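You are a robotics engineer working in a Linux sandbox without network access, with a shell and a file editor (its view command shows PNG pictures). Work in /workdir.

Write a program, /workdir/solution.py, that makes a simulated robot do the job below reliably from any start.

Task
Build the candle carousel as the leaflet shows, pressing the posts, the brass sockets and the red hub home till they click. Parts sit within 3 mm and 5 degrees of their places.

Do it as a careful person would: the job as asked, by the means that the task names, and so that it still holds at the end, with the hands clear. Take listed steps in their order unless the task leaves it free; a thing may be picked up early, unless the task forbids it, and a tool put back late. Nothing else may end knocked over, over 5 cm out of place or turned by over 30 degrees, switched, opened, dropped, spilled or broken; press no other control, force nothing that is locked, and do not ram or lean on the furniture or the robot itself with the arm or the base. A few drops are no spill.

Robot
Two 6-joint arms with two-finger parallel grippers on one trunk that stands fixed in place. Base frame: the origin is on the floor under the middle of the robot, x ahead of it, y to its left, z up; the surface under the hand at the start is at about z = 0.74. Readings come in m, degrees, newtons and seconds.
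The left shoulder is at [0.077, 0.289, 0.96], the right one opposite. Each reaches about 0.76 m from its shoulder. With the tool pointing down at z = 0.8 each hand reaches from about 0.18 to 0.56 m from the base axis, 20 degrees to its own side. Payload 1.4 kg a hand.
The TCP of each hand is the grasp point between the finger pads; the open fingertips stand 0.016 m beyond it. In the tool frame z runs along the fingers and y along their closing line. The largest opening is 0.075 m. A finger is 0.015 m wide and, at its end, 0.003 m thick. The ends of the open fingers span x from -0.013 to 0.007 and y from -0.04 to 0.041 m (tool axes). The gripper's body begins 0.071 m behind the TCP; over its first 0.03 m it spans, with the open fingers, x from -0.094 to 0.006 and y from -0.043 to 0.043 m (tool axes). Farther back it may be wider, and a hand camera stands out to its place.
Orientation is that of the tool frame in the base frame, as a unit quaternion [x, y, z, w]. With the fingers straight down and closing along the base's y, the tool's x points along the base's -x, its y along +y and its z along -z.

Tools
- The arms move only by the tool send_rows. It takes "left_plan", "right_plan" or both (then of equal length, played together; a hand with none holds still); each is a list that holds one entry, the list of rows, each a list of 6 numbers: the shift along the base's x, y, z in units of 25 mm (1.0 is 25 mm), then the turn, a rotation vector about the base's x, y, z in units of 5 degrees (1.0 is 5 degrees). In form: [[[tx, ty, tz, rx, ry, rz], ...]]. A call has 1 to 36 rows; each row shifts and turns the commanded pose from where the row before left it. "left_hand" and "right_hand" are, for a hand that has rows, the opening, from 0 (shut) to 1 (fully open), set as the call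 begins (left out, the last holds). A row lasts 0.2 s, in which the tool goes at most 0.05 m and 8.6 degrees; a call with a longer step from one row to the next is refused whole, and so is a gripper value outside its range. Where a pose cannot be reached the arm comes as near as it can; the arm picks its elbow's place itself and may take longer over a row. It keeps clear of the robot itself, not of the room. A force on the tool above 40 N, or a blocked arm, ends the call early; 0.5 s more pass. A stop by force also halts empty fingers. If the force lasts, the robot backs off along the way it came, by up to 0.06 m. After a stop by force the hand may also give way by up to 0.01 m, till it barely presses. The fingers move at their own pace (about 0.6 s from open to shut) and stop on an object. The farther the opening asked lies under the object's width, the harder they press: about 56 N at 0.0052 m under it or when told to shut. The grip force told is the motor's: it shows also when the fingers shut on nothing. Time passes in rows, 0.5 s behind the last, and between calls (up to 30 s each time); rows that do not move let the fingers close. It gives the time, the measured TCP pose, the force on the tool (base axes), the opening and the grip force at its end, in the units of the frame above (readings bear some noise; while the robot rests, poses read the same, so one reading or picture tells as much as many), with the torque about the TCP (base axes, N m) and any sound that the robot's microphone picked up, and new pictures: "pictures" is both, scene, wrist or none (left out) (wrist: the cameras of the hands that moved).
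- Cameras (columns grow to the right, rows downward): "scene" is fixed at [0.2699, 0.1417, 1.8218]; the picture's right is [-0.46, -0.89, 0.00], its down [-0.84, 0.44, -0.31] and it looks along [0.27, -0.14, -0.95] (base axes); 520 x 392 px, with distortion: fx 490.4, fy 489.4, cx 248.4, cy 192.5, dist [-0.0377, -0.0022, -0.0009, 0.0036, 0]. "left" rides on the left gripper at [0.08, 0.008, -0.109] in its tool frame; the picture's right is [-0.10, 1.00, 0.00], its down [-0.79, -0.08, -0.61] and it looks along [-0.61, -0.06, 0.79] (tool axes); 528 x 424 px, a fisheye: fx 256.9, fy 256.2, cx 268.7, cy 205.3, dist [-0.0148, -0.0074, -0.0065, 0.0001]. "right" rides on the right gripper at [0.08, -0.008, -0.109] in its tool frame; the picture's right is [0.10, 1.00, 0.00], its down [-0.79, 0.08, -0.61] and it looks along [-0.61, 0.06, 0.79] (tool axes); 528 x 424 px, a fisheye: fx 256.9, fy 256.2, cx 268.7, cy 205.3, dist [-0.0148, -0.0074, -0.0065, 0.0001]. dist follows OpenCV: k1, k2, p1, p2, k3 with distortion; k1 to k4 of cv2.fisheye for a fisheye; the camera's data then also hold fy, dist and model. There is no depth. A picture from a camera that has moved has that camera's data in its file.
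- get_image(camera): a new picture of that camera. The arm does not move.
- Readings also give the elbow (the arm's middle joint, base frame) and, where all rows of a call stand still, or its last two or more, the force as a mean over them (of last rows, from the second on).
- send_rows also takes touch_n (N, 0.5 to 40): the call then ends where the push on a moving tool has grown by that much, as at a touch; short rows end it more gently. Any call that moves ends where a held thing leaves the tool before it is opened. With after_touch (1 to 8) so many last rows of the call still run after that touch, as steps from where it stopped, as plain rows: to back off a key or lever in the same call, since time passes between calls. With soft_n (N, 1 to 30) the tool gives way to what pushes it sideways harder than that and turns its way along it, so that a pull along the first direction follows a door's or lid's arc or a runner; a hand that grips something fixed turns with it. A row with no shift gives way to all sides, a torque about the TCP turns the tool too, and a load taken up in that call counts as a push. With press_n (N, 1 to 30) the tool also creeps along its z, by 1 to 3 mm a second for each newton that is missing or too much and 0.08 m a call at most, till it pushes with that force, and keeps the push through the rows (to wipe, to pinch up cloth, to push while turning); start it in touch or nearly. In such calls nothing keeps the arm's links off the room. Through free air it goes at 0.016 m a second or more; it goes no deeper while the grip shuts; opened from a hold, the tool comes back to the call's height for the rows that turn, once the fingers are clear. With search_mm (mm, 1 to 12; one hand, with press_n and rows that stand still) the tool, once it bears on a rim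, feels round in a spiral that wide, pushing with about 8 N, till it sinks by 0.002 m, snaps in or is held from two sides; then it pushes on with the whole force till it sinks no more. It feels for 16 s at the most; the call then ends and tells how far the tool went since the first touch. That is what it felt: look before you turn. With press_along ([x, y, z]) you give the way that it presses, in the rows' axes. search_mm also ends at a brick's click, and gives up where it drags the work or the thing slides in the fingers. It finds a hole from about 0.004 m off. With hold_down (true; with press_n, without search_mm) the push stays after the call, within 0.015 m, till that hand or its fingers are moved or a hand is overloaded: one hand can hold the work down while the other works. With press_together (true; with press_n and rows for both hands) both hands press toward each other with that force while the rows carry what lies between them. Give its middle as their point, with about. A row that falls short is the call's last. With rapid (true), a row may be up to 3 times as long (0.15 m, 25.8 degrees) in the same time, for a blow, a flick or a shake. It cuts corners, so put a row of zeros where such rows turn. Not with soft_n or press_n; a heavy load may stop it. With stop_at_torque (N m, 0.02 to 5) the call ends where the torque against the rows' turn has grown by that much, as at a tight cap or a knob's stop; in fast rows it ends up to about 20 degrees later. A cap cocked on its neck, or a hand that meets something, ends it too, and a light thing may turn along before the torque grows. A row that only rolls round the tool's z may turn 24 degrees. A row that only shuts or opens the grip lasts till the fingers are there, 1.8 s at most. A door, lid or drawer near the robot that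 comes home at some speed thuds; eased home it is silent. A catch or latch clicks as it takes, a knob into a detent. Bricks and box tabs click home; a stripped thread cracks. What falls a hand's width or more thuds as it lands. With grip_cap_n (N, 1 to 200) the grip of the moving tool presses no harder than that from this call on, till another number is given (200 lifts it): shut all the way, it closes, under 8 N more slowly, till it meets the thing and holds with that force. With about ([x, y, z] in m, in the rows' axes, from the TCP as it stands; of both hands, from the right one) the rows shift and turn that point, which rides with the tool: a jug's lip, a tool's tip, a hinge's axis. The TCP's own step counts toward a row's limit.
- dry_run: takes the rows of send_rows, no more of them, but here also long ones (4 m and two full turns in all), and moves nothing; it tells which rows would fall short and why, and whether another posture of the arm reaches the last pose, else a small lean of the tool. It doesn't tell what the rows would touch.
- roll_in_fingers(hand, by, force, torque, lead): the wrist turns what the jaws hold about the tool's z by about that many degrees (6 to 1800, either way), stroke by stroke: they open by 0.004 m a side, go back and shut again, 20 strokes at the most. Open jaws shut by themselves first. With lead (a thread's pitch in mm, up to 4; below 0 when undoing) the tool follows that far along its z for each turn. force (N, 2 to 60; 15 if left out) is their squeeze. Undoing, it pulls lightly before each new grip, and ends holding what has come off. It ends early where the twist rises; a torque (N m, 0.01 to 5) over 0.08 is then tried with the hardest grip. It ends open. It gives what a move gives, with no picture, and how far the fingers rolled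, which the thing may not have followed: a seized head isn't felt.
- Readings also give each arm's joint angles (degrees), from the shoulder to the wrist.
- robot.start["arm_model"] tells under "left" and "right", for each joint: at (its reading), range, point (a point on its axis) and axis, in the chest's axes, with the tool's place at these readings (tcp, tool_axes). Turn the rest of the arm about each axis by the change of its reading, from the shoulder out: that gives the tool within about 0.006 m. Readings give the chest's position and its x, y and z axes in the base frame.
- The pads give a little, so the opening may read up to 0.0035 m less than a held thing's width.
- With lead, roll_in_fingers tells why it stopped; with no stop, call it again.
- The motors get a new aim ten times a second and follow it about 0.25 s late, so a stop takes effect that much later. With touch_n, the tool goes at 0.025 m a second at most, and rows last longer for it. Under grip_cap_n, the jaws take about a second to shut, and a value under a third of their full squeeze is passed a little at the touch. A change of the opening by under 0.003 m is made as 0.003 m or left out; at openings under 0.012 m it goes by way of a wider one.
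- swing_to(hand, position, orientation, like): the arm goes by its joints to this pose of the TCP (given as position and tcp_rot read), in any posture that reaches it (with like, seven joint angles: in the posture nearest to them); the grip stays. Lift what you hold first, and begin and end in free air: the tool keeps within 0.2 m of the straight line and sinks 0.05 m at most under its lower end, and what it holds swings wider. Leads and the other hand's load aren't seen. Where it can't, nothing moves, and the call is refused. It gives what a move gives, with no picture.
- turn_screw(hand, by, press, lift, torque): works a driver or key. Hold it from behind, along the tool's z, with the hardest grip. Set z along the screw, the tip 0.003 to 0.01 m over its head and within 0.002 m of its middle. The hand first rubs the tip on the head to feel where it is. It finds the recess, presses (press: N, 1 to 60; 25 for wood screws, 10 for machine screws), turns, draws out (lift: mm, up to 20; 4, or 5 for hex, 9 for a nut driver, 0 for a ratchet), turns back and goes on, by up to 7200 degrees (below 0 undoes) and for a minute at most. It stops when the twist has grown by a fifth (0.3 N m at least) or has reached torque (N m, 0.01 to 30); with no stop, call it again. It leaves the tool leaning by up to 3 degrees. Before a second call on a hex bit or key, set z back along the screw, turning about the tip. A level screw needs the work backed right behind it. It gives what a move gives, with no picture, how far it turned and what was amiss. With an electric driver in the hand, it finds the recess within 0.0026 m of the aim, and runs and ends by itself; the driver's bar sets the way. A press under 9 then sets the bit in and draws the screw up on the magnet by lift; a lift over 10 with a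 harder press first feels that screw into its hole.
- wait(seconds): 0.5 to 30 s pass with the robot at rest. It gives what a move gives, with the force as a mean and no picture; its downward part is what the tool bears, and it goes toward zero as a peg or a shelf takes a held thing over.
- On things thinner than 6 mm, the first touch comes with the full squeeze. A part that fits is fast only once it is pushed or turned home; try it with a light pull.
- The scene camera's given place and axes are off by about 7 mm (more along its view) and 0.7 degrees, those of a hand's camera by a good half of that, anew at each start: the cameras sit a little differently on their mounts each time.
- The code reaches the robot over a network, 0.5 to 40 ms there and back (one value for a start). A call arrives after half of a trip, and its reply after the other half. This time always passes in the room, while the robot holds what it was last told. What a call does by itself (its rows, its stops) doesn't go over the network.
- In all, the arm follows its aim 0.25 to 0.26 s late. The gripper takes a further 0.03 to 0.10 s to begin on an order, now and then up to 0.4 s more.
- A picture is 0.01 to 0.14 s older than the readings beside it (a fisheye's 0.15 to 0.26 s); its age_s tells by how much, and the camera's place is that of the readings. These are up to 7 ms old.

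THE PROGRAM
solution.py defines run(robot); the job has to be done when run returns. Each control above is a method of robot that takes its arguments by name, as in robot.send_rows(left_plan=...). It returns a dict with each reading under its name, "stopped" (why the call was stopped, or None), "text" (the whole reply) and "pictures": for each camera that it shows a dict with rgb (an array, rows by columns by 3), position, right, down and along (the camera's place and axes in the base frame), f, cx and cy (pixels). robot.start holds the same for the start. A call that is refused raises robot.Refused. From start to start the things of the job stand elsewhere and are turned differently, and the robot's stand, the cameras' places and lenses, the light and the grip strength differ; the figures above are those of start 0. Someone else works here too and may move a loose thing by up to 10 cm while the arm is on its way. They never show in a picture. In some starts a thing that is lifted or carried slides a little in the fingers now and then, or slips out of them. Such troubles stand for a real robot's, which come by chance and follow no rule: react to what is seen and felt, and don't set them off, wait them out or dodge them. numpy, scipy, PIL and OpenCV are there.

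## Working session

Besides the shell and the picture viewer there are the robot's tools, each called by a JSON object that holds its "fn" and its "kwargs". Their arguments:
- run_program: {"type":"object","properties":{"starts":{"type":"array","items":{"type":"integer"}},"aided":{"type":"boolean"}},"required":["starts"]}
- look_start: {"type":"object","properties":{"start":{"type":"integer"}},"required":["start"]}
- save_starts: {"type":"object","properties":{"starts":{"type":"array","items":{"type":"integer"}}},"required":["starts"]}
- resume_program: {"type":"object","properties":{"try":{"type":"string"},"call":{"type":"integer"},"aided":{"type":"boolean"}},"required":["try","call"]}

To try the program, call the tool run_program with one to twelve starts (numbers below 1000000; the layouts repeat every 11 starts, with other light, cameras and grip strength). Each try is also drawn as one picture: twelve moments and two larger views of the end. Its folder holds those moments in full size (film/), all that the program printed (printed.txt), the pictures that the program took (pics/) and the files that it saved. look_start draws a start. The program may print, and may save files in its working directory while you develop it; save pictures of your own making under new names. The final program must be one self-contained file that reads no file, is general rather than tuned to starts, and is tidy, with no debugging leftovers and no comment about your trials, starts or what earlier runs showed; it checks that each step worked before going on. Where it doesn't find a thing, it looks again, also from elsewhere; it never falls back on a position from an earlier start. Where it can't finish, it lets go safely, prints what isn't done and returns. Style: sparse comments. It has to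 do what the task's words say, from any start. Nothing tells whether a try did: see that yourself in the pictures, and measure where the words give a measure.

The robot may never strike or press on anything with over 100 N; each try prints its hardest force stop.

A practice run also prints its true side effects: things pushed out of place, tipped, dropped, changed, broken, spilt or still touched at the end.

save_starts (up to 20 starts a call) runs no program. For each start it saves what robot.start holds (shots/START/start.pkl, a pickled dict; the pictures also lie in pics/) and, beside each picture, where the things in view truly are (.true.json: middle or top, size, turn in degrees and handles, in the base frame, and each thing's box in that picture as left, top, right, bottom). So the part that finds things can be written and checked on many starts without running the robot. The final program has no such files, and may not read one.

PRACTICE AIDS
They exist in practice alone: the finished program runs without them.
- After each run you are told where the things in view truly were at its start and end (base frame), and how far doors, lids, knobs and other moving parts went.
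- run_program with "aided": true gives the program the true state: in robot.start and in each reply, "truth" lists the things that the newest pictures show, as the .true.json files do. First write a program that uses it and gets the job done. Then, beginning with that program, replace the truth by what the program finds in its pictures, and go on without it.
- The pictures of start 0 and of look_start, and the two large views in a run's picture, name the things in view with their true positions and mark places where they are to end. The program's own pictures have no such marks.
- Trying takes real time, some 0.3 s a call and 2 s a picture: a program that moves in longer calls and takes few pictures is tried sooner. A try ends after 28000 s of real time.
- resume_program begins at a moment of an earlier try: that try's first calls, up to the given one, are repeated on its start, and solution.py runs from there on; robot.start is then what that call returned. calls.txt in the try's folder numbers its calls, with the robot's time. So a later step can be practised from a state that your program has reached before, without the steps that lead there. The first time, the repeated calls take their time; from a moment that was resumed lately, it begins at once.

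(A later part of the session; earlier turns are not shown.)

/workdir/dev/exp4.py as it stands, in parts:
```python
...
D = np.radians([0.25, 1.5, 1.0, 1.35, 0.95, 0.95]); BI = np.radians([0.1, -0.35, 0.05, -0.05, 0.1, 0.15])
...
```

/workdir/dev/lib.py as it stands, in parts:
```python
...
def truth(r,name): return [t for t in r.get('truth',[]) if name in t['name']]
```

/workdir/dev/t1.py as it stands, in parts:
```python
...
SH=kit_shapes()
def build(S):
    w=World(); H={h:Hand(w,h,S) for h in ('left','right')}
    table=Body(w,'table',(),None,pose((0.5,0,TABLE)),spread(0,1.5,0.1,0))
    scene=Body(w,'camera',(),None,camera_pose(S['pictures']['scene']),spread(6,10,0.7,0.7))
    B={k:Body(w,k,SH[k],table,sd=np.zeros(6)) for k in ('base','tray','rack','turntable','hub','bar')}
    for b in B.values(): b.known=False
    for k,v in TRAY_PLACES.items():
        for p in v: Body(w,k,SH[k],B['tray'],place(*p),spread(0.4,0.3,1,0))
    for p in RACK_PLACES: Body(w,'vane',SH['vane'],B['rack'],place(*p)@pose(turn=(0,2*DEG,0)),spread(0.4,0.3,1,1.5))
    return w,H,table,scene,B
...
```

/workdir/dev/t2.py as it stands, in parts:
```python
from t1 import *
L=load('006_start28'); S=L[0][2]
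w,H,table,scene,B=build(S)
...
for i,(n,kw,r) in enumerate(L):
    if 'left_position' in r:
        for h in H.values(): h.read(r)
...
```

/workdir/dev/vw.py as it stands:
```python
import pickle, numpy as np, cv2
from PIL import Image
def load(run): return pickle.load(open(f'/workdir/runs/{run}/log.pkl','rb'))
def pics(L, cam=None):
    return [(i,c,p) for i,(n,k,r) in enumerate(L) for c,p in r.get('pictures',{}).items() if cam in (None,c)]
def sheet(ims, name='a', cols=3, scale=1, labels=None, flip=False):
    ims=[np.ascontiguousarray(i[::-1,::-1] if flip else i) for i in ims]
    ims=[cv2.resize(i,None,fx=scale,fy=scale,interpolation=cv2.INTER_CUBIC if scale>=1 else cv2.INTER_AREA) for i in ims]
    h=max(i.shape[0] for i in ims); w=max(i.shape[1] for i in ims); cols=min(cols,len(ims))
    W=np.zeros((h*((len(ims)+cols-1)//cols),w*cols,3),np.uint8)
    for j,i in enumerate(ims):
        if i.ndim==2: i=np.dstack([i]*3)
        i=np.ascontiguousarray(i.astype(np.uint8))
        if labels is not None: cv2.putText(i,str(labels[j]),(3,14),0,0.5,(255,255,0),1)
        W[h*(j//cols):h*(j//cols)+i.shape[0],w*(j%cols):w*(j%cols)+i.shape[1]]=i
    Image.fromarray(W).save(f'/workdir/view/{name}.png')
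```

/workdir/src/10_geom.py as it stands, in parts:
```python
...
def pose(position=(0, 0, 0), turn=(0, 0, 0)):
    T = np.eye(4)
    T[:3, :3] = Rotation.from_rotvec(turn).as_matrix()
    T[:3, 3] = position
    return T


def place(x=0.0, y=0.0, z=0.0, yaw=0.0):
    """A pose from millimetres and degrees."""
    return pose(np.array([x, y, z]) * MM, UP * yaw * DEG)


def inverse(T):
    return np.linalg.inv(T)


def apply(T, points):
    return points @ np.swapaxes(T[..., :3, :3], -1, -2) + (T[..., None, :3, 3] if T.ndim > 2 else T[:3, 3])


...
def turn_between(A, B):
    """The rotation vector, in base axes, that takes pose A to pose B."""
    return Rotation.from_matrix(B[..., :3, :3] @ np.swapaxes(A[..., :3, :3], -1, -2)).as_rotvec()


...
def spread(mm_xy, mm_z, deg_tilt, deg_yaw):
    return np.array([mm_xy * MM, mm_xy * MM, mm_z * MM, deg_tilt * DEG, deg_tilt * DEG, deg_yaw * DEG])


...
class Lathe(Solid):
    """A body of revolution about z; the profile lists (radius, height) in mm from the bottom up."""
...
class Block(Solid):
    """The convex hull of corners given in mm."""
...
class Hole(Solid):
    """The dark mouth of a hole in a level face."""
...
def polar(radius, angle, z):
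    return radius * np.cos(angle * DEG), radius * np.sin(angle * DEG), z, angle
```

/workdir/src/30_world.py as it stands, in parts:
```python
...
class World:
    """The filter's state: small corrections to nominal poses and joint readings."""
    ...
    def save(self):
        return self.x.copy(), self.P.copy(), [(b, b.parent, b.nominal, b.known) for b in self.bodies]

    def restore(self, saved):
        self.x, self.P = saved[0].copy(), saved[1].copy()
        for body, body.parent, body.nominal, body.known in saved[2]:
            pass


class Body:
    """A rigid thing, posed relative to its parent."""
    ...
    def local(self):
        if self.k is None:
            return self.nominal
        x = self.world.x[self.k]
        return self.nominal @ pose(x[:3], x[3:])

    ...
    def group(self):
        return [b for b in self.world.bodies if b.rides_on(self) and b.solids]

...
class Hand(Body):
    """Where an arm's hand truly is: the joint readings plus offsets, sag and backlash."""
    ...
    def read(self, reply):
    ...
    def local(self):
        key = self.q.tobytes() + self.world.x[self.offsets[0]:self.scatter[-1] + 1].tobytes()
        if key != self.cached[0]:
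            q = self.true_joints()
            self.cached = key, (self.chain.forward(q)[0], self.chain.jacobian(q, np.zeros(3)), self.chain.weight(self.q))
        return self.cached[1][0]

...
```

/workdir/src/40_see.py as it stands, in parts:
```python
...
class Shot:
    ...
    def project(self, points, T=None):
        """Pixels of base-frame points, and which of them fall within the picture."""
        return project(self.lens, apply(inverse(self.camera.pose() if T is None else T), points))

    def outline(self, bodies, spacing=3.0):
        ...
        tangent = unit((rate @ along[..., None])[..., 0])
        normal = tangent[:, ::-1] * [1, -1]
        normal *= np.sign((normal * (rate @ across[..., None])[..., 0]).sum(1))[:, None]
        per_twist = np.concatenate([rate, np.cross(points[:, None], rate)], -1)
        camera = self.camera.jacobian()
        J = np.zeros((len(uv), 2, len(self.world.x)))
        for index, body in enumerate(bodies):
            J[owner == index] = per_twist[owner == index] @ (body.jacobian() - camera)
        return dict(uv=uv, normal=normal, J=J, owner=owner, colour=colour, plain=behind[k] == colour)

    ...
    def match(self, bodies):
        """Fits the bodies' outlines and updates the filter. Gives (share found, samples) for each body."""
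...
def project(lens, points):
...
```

View /workdir/view/a.png

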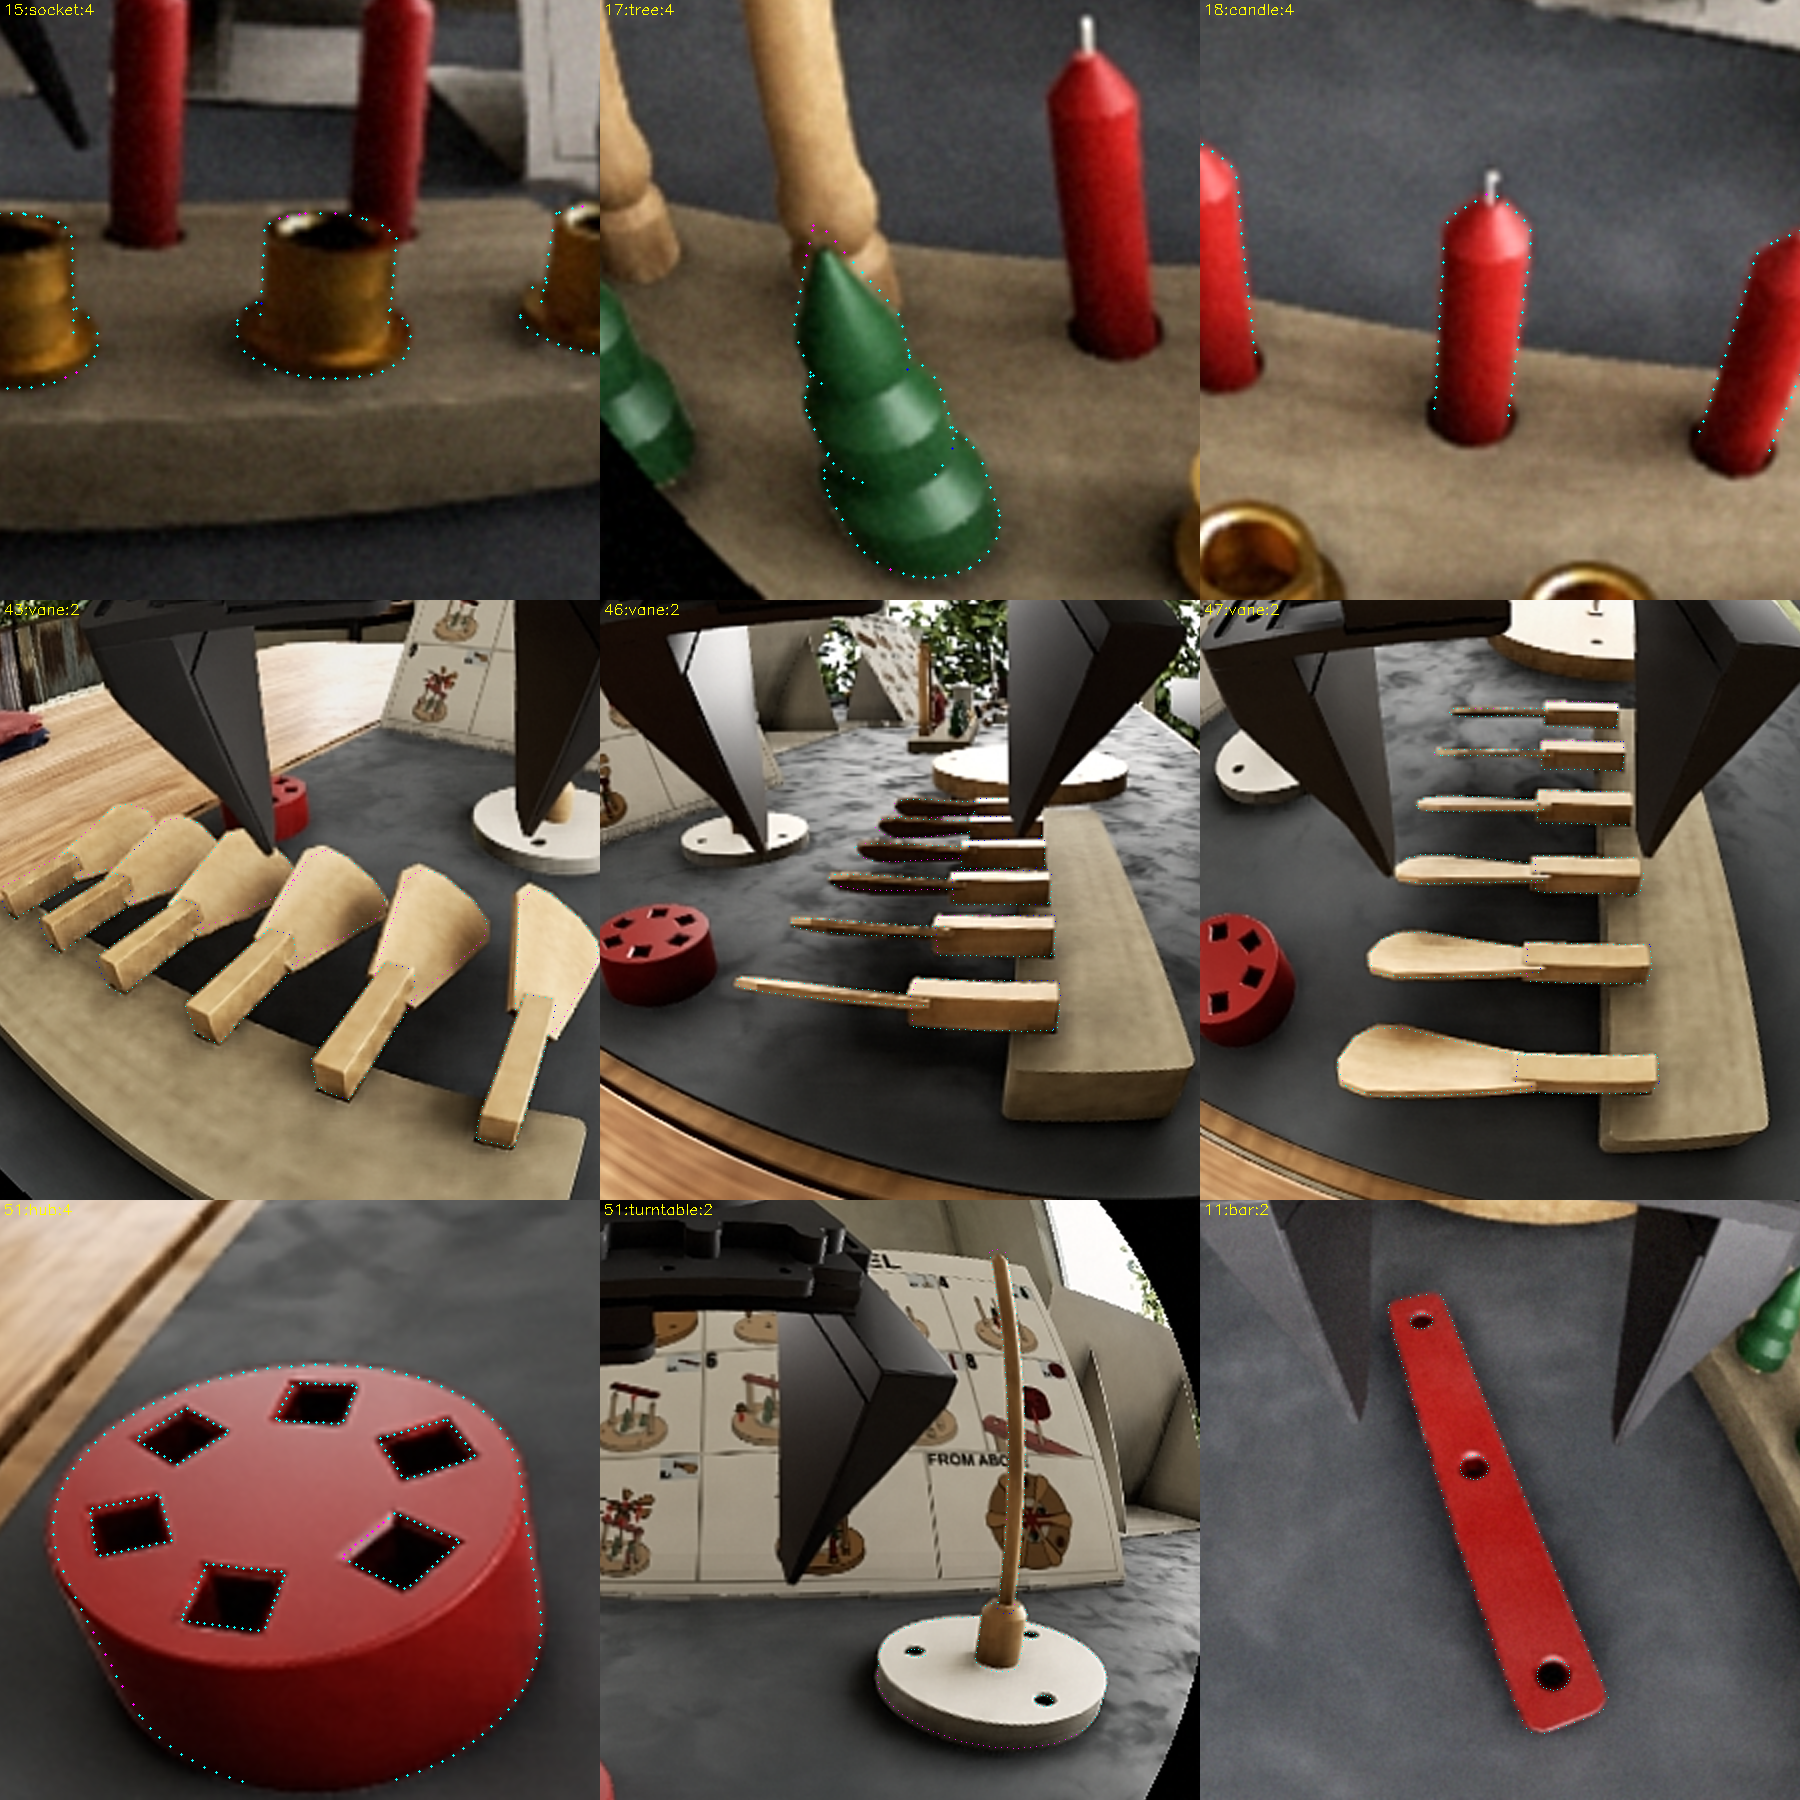

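```bash
cd /workdir; export OMP_NUM_THREADS=1; python3 - <<'E'
s=open('src/40_see.py').read()
s=s.replace("return dict(uv=uv, normal=normal,","return dict(points=points, uv=uv, normal=normal,")
open('src/40_see.py','w').write(s)
import pickle
L=pickle.load(open('runs/006_start28/log.pkl','rb')); seen=set()
for t in L[0][2]['truth']:
    if t['name'] not in seen: seen.add(t['name']); print(t)
E
cat > dev/geo.py <<'E'
from lib import *
from scipy.spatial import cKDTree
def vane(p):
    c,s=np.cos(p['pitch']*DEG),np.sin(p['pitch']*DEG)
    blade=[(p[f'x{i}'],side*p[f'w{i}']*c-t*s,p['zc']+side*p[f'w{i}']*s+t*c) for i in range(4) for side in(-1,1) for t in(-p['t'],p['t'])]
    return [box('wood',(p['s0'],p['s1']),(-p['sw'],p['sw']),(0,p['sh'])),Block('wood',blade),box('wood',(-4,4),(-4,4),(-20,0))]
prof=lambda p,n,k='':[(p[f'r{k}{i}'],p[f'z{k}{i}']) for i in range(n)]
def pd(l,k=''): return {f'{a}{k}{i}':v for i,rz in enumerate(l) for a,v in zip('rz',rz)}
G=dict(
 base=(lambda p:[Lathe('wood',[(112,0),(112,p['h'])]),Lathe('brass',[(p['cr'],p['h']),(p['cr'],p['cz'])]),Lathe(None,[(2.5,26),(2.5,50)]),*[Hole((0,s*p['py'],p['h'],0),p['pr']) for s in(1,-1)],Hole(polar(p['s0'],0,p['h']),p['sr']),*[Hole(polar(p['s1'],s*p['sa'],p['h']),p['sr']) for s in(1,-1)]],dict(h=22,cr=9,cz=26,py=78,pr=4.7,s0=90,s1=90,sa=125,sr=4)),
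 tray=(lambda p:[box('wood',(-p['x0'],p['x1']),(-p['y0'],p['y1']),(0,p['h']),p['c'])],dict(x0=45,x1=45,y0=145,y1=145,h=20,c=4)),
 rack=(lambda p:[box('wood',(-p['x0'],p['x1']),(-p['y0'],p['y0']),(0,p['h']),p['c'])],dict(x0=46,x1=9,y0=136,h=26,c=4)),
 post=(lambda p:[Lathe('wood',[(4,-12),(4,0)]),Lathe('wood',[(p['r0'],0),(p['r0'],p['z0']),(p['r1'],p['z1']),(p['r2'],p['z2']),(p['r3'],p['z3']),(p['r3'],p['z4']),(p['r5'],p['z5']),(p['r5'],p['z6'])]),Lathe('wood',[(p['r7'],p['z6']),(p['r7'],p['z7']),(p['r8'],148)])],dict(r0=9.5,z0=10,r1=7.5,z1=14,r2=9.3,z2=21,r3=7.5,z3=28,z4=118,r5=8.7,z5=122,z6=131,r7=4,z7=145,r8=2.5)),
 turntable=(lambda p:[Lathe('white',[(p['r'],0),(p['r'],p['h'])]),Lathe('wood',[(p['br'],p['h']),(p['br'],p['bz']),(p['cr'],p['cz'])]),Lathe('wood',[(p['sr'],p['cz']),(p['sr'],p['sz']),(p['tr'],170)]),*[Hole(polar(p['hd'],a,p['h']),p['hr']) for a in(0,120,240)]],dict(r=52,h=8,br=10,bz=29,cr=7,cz=33,sr=3.5,sz=167,tr=2,hd=36,hr=4)),
 tree=(lambda p:[Lathe('green',[(3.5,-5.5),(3.5,0)]),Lathe('green',[(6,0),(6,p['z0']),(p['r0'],p['z0']),(p['r0'],p['z1']),(p['r2'],p['z2']),(p['r3'],p['z3']),(p['r3'],p['z4']),(p['r5'],p['z5']),(p['r6'],p['z6']),(p['r6'],p['z7']),(p['r8'],56)])],dict(z0=3,r0=11.7,z1=13,r2=8,z2=20,r3=9.3,z3=22,z4=29,r5=6,z5=35,r6=6.8,z6=37,z7=42,r8=0.5)),
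 bar=(lambda p:[box('red',(-p['w'],p['w']),(-95,95),(0,p['h']),p['c']),Hole((0,0,p['h'],0),p['cr']),*[Hole((0,s*p['y'],p['h'],0),p['hr']) for s in(1,-1)]],dict(w=13,h=12,c=4,y=78,hr=5,cr=5)),
 socket=(lambda p:[Lathe('brass',[(3.5,-10),(3.5,0)]),Lathe('brass',[(p['fr'],0),(p['fr'],p['fz']),(p['r'],p['fz2']),(p['r'],p['z'])])],dict(fr=14,fz=2,fz2=3,r=10.3,z=18)),
 candle=(lambda p:[Lathe('red',[(p['r'],0),(p['r'],p['z']),(p['tr'],p['tz'])]),Lathe(None,[(0.7,67),(0.7,72)])],dict(r=7,z=60,tr=1.5,tz=67)),
 hub=(lambda p:[Lathe('red',[(p['r'],0),(p['r'],p['h'])]),*[Hole(polar(p['hd'],a,p['h']),p['hr'],4) for a in range(0,360,60)]],dict(r=28,h=24,hd=18.5,hr=4.5)),
 vane=(vane,dict(pitch=35,zc=8,t=1.5,x0=36,w0=10,x1=86,w1=20,x2=96,w2=16,x3=101,w3=7,s0=-5,s1=41,sw=5,sh=13)))
class Geo:
    def __init__(s,w,vals=None,sd=0.8):
        s.w=w; s.p={k:dict(v[1],**(vals or {}).get(k,{})) for k,v in G.items()}; s.k={k:w.add(np.full(len(p),sd)) for k,p in s.p.items()}; s.sh={}; s.tree={}; s.D={}
        for k,p in s.p.items():
            S=s.sh[k]=G[k][0](p); per=[G[k][0](dict(p,**{n:p[n]+0.01})) for n in p]; P=[];D=[]
            for i,so in enumerate(S):
                d=[]
                for Q in per:
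                    E=np.vstack([Q[i].a,Q[i].b]); t=cKDTree(E); d.append([(E[t.query(e)[1]]-e)/0.01 for e in(so.a,so.b)])
                d=np.clip(np.array(d),-0.003,0.003)
                for f in np.linspace(0,1,41 if isinstance(so,Block) else 9): P.append(so.a+(so.b-so.a)*f); D.append((d[:,0]+(d[:,1]-d[:,0])*f).transpose(1,2,0))
            s.tree[k]=cKDTree(np.vstack(P)); s.D[k]=np.vstack(D)
    def values(s): return {k:{n:float(v+d) for (n,v),d in zip(p.items(),s.w.x[s.k[k]])} for k,p in s.p.items()}
    def report(s,ks=None):
        for k,p in s.values().items():
            if ks is None or k in ks: print(k,' '.join('%s=%.1f'%(n,v)+('?' if sd>0.45 else '') for (n,v),sd in zip(p.items(),np.sqrt(np.diag(s.w.P))[s.k[k]])))
class GShot(Shot):
    geo=None
    def outline(s,bodies,spacing=3.0):
        o=super().outline(bodies,spacing)
        if o is None: return o
        for i,b in enumerate(bodies):
            m=o['owner']==i
            if not m.any() or b.kind not in G: continue
            T=b.pose(); D=T[:3,:3]@s.geo.D[b.kind][s.geo.tree[b.kind].query(apply(inverse(T),o['points'][m]))[1]]
            rate=np.stack([s.project(o['points'][m]+d)[0]-o['uv'][m] for d in np.eye(3)*1e-5],-1)/1e-5
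            Jg=rate@D; k=s.geo.k[b.kind]; o['J'][np.ix_(np.flatnonzero(m),[0,1],k)]=Jg; o['uv'][m]+=Jg@s.world.x[k]
        return o
E
cat > dev/t4.py <<'E'
from geo import *
import t1
from t1 import locate
L=load('006_start28'); S=L[0][2]; vals=None
for rep in range(3):
    w=World(); g=GShot.geo=Geo(w,vals); SH=g.sh; H={h:Hand(w,h,S) for h in ('left','right')}
    table=Body(w,'table',(),None,pose((0.5,0,TABLE)),spread(0,0.1,0.01,0)); B={}
    def tp(r,n,dy=0): t=truth(r,n)[0]; return place(t['centre'][0]*1000,t['centre'][1]*1000,740,t['yaw']+90+dy)
    mid=lambda n:np.mean([t['centre'] for t in truth(S,n)],0)*1000
    init=dict(base=tp(S,'base'),turntable=tp(S,'turntable',60),bar=tp(S,'bar'),hub=place(514,368,740,1),tray=place(*truth(S,'candle')[0]['centre'][:2]*np.array([1000,1000]),740,7.6)@place(-26,0),rack=place(*mid('vane')[:2],740,6.4)@place(-48))
    for k,T in init.items(): B[k]=Body(w,k,SH[k],table,inverse(table.pose())@T,spread(5 if k=='hub' else 1 if k in('rack','tray') else 0.3,0.02,0.01,3 if k=='hub' else 0.4))
    rows={}
    for k,v in TRAY_PLACES.items():
        rows[k]=Body(w,'row',(),B['tray'],np.eye(4),np.array([1e-3,0.5e-3,0.01e-3 if k!='candle' else 0.3e-3,0,0,0]))
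        for p in v: Body(w,k,SH[k],rows[k],place(*p),spread(0.05,0.01,0.1,0))
    rows['vane']=Body(w,'row',(),B['rack'],place(0,0,26.5)@pose(turn=(0,2*DEG,0)),np.array([0,0,0.5e-3,0,0.01,0]))
    for p in RACK_PLACES: Body(w,'vane',SH['vane'],rows['vane'],place(p[0],p[1]),spread(0.05,0.02,0.2,0.2))
    for i,(n,kw,r) in enumerate(L):
        if 'left_position' in r:
            for h in H.values(): h.read(r)
        if i==25: B['base'].known=False
        if i==27: B['base'].put(table,inverse(table.pose())@tp(L[39][2],'base'),spread(0.3,0.02,0.01,0.4))
        for c,p in r.get('pictures',{}).items():
            if c=='scene' or i in (3,4,5,6,28,29,30,31): continue
            shot=GShot(H[c].camera,p)
            for k in sorted(B,key=lambda k:norm(B[k].pose()[:3,3]-H[c].pose()[:3,3])):
                if not B[k].known or norm(B[k].pose()[:3,3]-H[c].pose()[:3,3])>0.4: continue
                sv=w.save(); res=np.array(shot.match(B[k].group())); n=res[:,1].sum(); q=res[:,0]@res[:,1]/(n+1e-9)
                if n<25 or q<0.4: w.restore(sv)
    vals=g.values()
g.report()
for k,b in rows.items(): print(k,b.local()[:3,3]*1000,turn_between(np.eye(4),b.local())/DEG)
for h in H.values(): print(h.side,w.x[h.offsets]/DEG,(w.x[h.sags]+h.SAG)/DEG,w.x[h.camera.k]*[1e3,1e3,1e3,57,57,57])
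print([ (k,w.x[b.k][:3]*1000) for k,b in B.items()])
E
python3 dev/t4.py
```

```text
{'name': 'carousel base', 'centre': [0.464, -0.04, 0.765], 'size': [0.224, 0.224, 0.05], 'yaw': -84.0, 'tilt': 0, 'foot_top_z': [0.74, 0.79]}
{'name': 'turntable', 'centre': [0.586, 0.194, 0.825], 'size': [0.104, 0.104, 0.17], 'yaw': -92.0, 'tilt': 0, 'foot_top_z': [0.74, 0.91]}
{'name': 'fir tree', 'centre': [0.517, -0.234, 0.785], 'size': [0.024, 0.024, 0.062], 'yaw': 8.0, 'tilt': 0, 'foot_top_z': [0.754, 0.816]}
{'name': 'small candle', 'centre': [0.585, -0.351, 0.782], 'size': [0.014, 0.014, 0.071], 'yaw': 8.0, 'tilt': 0, 'foot_top_z': [0.746, 0.817]}
{'name': 'cross bar', 'centre': [0.397, -0.315, 0.746], 'size': [0.19, 0.026, 0.012], 'yaw': -78.0, 'tilt': 0, 'foot_top_z': [0.74, 0.752]}
{'name': 'vane', 'centre': [0.388, 0.38, 0.766], 'size': [0.106, 0.038, 0.037], 'yaw': 6.0, 'tilt': 2, 'foot_top_z': [0.746, 0.787]}
{'name': 'turned post', 'centre': [0.571, -0.252, 0.828], 'size': [0.019, 0.019, 0.16], 'yaw': 8.0, 'tilt': 0, 'foot_top_z': [0.748, 0.908]}
base h=21.7 cr=8.7 cz=25.7 py=78.2 pr=5.1 s0=90.1 s1=90.3 sa=125.0 sr=4.1
tray x0=46.4 x1=45.6 y0=145.0 y1=144.9 h=19.2 c=4.5
rack x0=48.8 x1=9.0 y0=134.9 h=25.1 c=4.1
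post r0=9.6 z0=10.1? r1=8.1 z1=14.6? r2=9.5 z2=22.0? r3=7.6 z3=29.3? z4=119.5? r5=8.6 z5=122.4? z6=129.6 r7=4.1 z7=143.7 r8=-1.9
turntable r=52.0 h=9.7 br=9.7 bz=30.1? cr=6.9 cz=34.2 sr=3.5 sz=166.4? tr=0.9 hd=37.1 hr=4.1
tree z0=5.2 r0=11.8 z1=14.4 r2=8.7 z2=19.6 r3=9.4 z3=22.0 z4=29.2 r5=6.5 z5=34.6 r6=7.0 z6=37.1? z7=41.1 r8=-0.4
bar w=13.2 h=9.2 c=6.9 y=78.1 hr=4.6 cr=4.6
socket fr=13.6 fz=3.8 fz2=3.0? r=10.4 z=18.1
candle r=7.0 z=61.0 tr=2.5 tz=67.4
hub r=28.8 h=23.1 hd=19.0 hr=4.4
vane pitch=34.9 zc=6.3 t=1.3 x0=35.9 w0=9.1 x1=87.0 w1=21.7 x2=96.5 w2=18.7 x3=101.3 w3=7.8 s0=-4.3 s1=42.1 sw=4.9 sh=12.4
post [-0.87 -0.03 -0.  ] [ 0. -0. -0.]
candle [-0.72 -0.12  0.  ] [-0.  0. -0.]
tree [0.05 0.07 0.  ] [-0. -0.  0.]
socket [ 0.69 -0.01  0.  ] [-0. -0. -0.]
vane [-0.02  0.   25.79] [-0.    2.13  0.  ]
left [ 0.01  0.31 -1.05  1.    0.78  1.04] [-0.    0.    0.1   0.49  0.37  0.  ] [ 1.8  -1.55 -4.9  -0.23 -0.29 -0.37]
right [-0.42  1.13 -1.17  0.96 -1.48 -2.98] [-0.   -0.03  0.09  0.4   0.43 -0.  ] [ 1.73 -5.09 -2.56  0.12 -0.04 -0.19]
[('base', array([-1.42,  0.1 ,  0.01])), ('turntable', array([-0.2 ,  0.86, -0.01])), ('bar', array([-1.  , -0.48, -0.01])), ('hub', array([-0.5 ,  0.47, -0.  ])), ('tray', array([-0.99, -0.42,  0.01])), ('rack', array([-1.39,  1.09,  0.01]))]
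```

```bash
cd /workdir; export OMP_NUM_THREADS=1; sed -i 's/^L=load(.006_start28.); S=L\[0\]\[2\]; vals=None/L=load("006_start28"); S=L[0][2]; vals=None; Hand.SCATTER=Hand.SCATTER*float(sys.argv[1])/' dev/t4.py; sed -i "s/spread(0,0.1,0.01,0)); B={}/spread(0,2,0.2,0)); B={}/" dev/t4.py; echo "print(w.x[table.k]*[1e3,1e3,1e3,57,57,57])" >> dev/t4.py; python3 dev/t4.py 4 > /tmp/a & python3 dev/t4.py 1 > /tmp/b; wait; cat /tmp/a; tail -4 /tmp/b; grep -E "^(bar|hub|tray|base)" /tmp/b
```

```text
base h=22.0 cr=8.8 cz=25.8 py=78.4 pr=5.2 s0=90.4 s1=90.4 sa=125.0 sr=4.1
tray x0=46.3 x1=45.6 y0=144.5 y1=144.8 h=19.2 c=4.3
rack x0=48.3 x1=9.5 y0=134.9 h=24.0 c=4.3
post r0=9.6 z0=10.0? r1=8.1 z1=14.7? r2=9.4 z2=22.0? r3=7.5 z3=29.2? z4=119.4? r5=8.5 z5=122.0? z6=129.5 r7=4.0 z7=143.4 r8=-1.9
turntable r=51.9 h=9.7 br=9.7 bz=30.1? cr=6.8 cz=34.3 sr=3.5 sz=166.0? tr=0.3 hd=37.0 hr=4.1
tree z0=5.0 r0=11.9 z1=14.2 r2=8.7 z2=19.9 r3=9.5 z3=21.9 z4=29.0 r5=6.6 z5=34.5 r6=7.1 z6=36.6? z7=40.9 r8=-0.4
bar w=13.2 h=9.0 c=6.7 y=78.1 hr=4.6 cr=4.6
socket fr=13.6 fz=3.6 fz2=3.0? r=10.4 z=16.8
candle r=7.0 z=60.9 tr=2.5 tz=67.2
hub r=28.8 h=22.9 hd=19.0 hr=4.4
vane pitch=35.0 zc=6.2 t=1.3 x0=36.3 w0=9.0 x1=87.3 w1=21.6 x2=96.8 w2=18.7 x3=101.6 w3=7.9 s0=-3.8 s1=42.5 sw=4.9 sh=12.2
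post [-0.76 -0.07 -0.  ] [ 0. -0.  0.]
candle [-0.69 -0.09 -0.01] [-0. -0. -0.]
tree [0.23 0.05 0.  ] [0. 0. 0.]
socket [0.84 0.05 0.  ] [ 0. -0. -0.]
vane [-0.05  0.   25.09] [0.   1.98 0.  ]
left [ 0.04 -0.15 -0.89  1.32  0.92  0.93] [0.   0.03 0.04 0.31 0.36 0.  ] [ 2.1   0.27 -5.19 -0.22 -0.36 -0.46]
right [-0.37  0.24 -0.99  1.38 -1.35 -2.82] [ 0.    0.02  0.06  0.22  0.46 -0.  ] [ 1.14 -3.85 -2.31  0.01  0.1  -0.1 ]
[('base', array([-0.28, -0.53,  0.02])), ('turntable', array([ 0.22,  0.4 , -0.01])), ('bar', array([-0.27, -0.05, -0.01])), ('hub', array([ 0.81,  0.33, -0.  ])), ('tray', array([-0.49, -0.23,  0.01])), ('rack', array([-0.24,  1.26, -0.  ]))]
[ 0.    0.    4.61  0.07 -0.12  0.  ]
left [ 0.02  0.19 -1.16  1.23  0.82  0.99] [-0.    0.01  0.09  0.45  0.25  0.  ] [ 1.82 -0.44 -5.39 -0.19 -0.28 -0.39]
right [-0.46  1.01 -1.21  1.16 -1.51 -2.98] [-0.   -0.02  0.08  0.32  0.4  -0.  ] [ 1.63 -4.27 -3.01  0.14 -0.02 -0.17]
[('base', array([-1.46, -0.02,  0.02])), ('turntable', array([-0.15,  0.98, -0.02])), ('bar', array([-1.13, -0.38, -0.01])), ('hub', array([-0.55,  0.52, -0.  ])), ('tray', array([-1.15, -0.43,  0.01])), ('rack', array([-1.59,  1.26,  0.  ]))]
[ 0.   -0.    1.82  0.07  0.12 -0.  ]
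base h=21.9 cr=8.7 cz=25.8 py=78.2 pr=5.1 s0=90.2 s1=90.3 sa=125.0 sr=4.1
tray x0=46.5 x1=45.6 y0=145.0 y1=144.9 h=19.3 c=4.4
bar w=13.2 h=9.1 c=7.0 y=78.1 hr=4.6 cr=4.6
hub r=28.8 h=23.0 hd=19.0 hr=4.4
```

```bash
cd /workdir; export OMP_NUM_THREADS=1; python3 - <<'E'
import sys; sys.path.insert(0,'dev')
from vw import *
L=load('006_start28')
g=lambda i,c:L[i][2]['pictures'][c]['rgb'][::-1,::-1]
br=lambda a:(255*(a/255)**0.6).astype(np.uint8)
sheet([br(g(10,'right')[270:390,100:220]),br(g(9,'right')[200:320,150:270]),br(g(51,'left')[300:420,90:210]),br(g(47,'left')[290:410,160:280]),br(g(26,'right')[270:390,90:210]),br(g(50,'left')[130:250,330:450])],'a',3,4)
E
```

```text
(no output)
```

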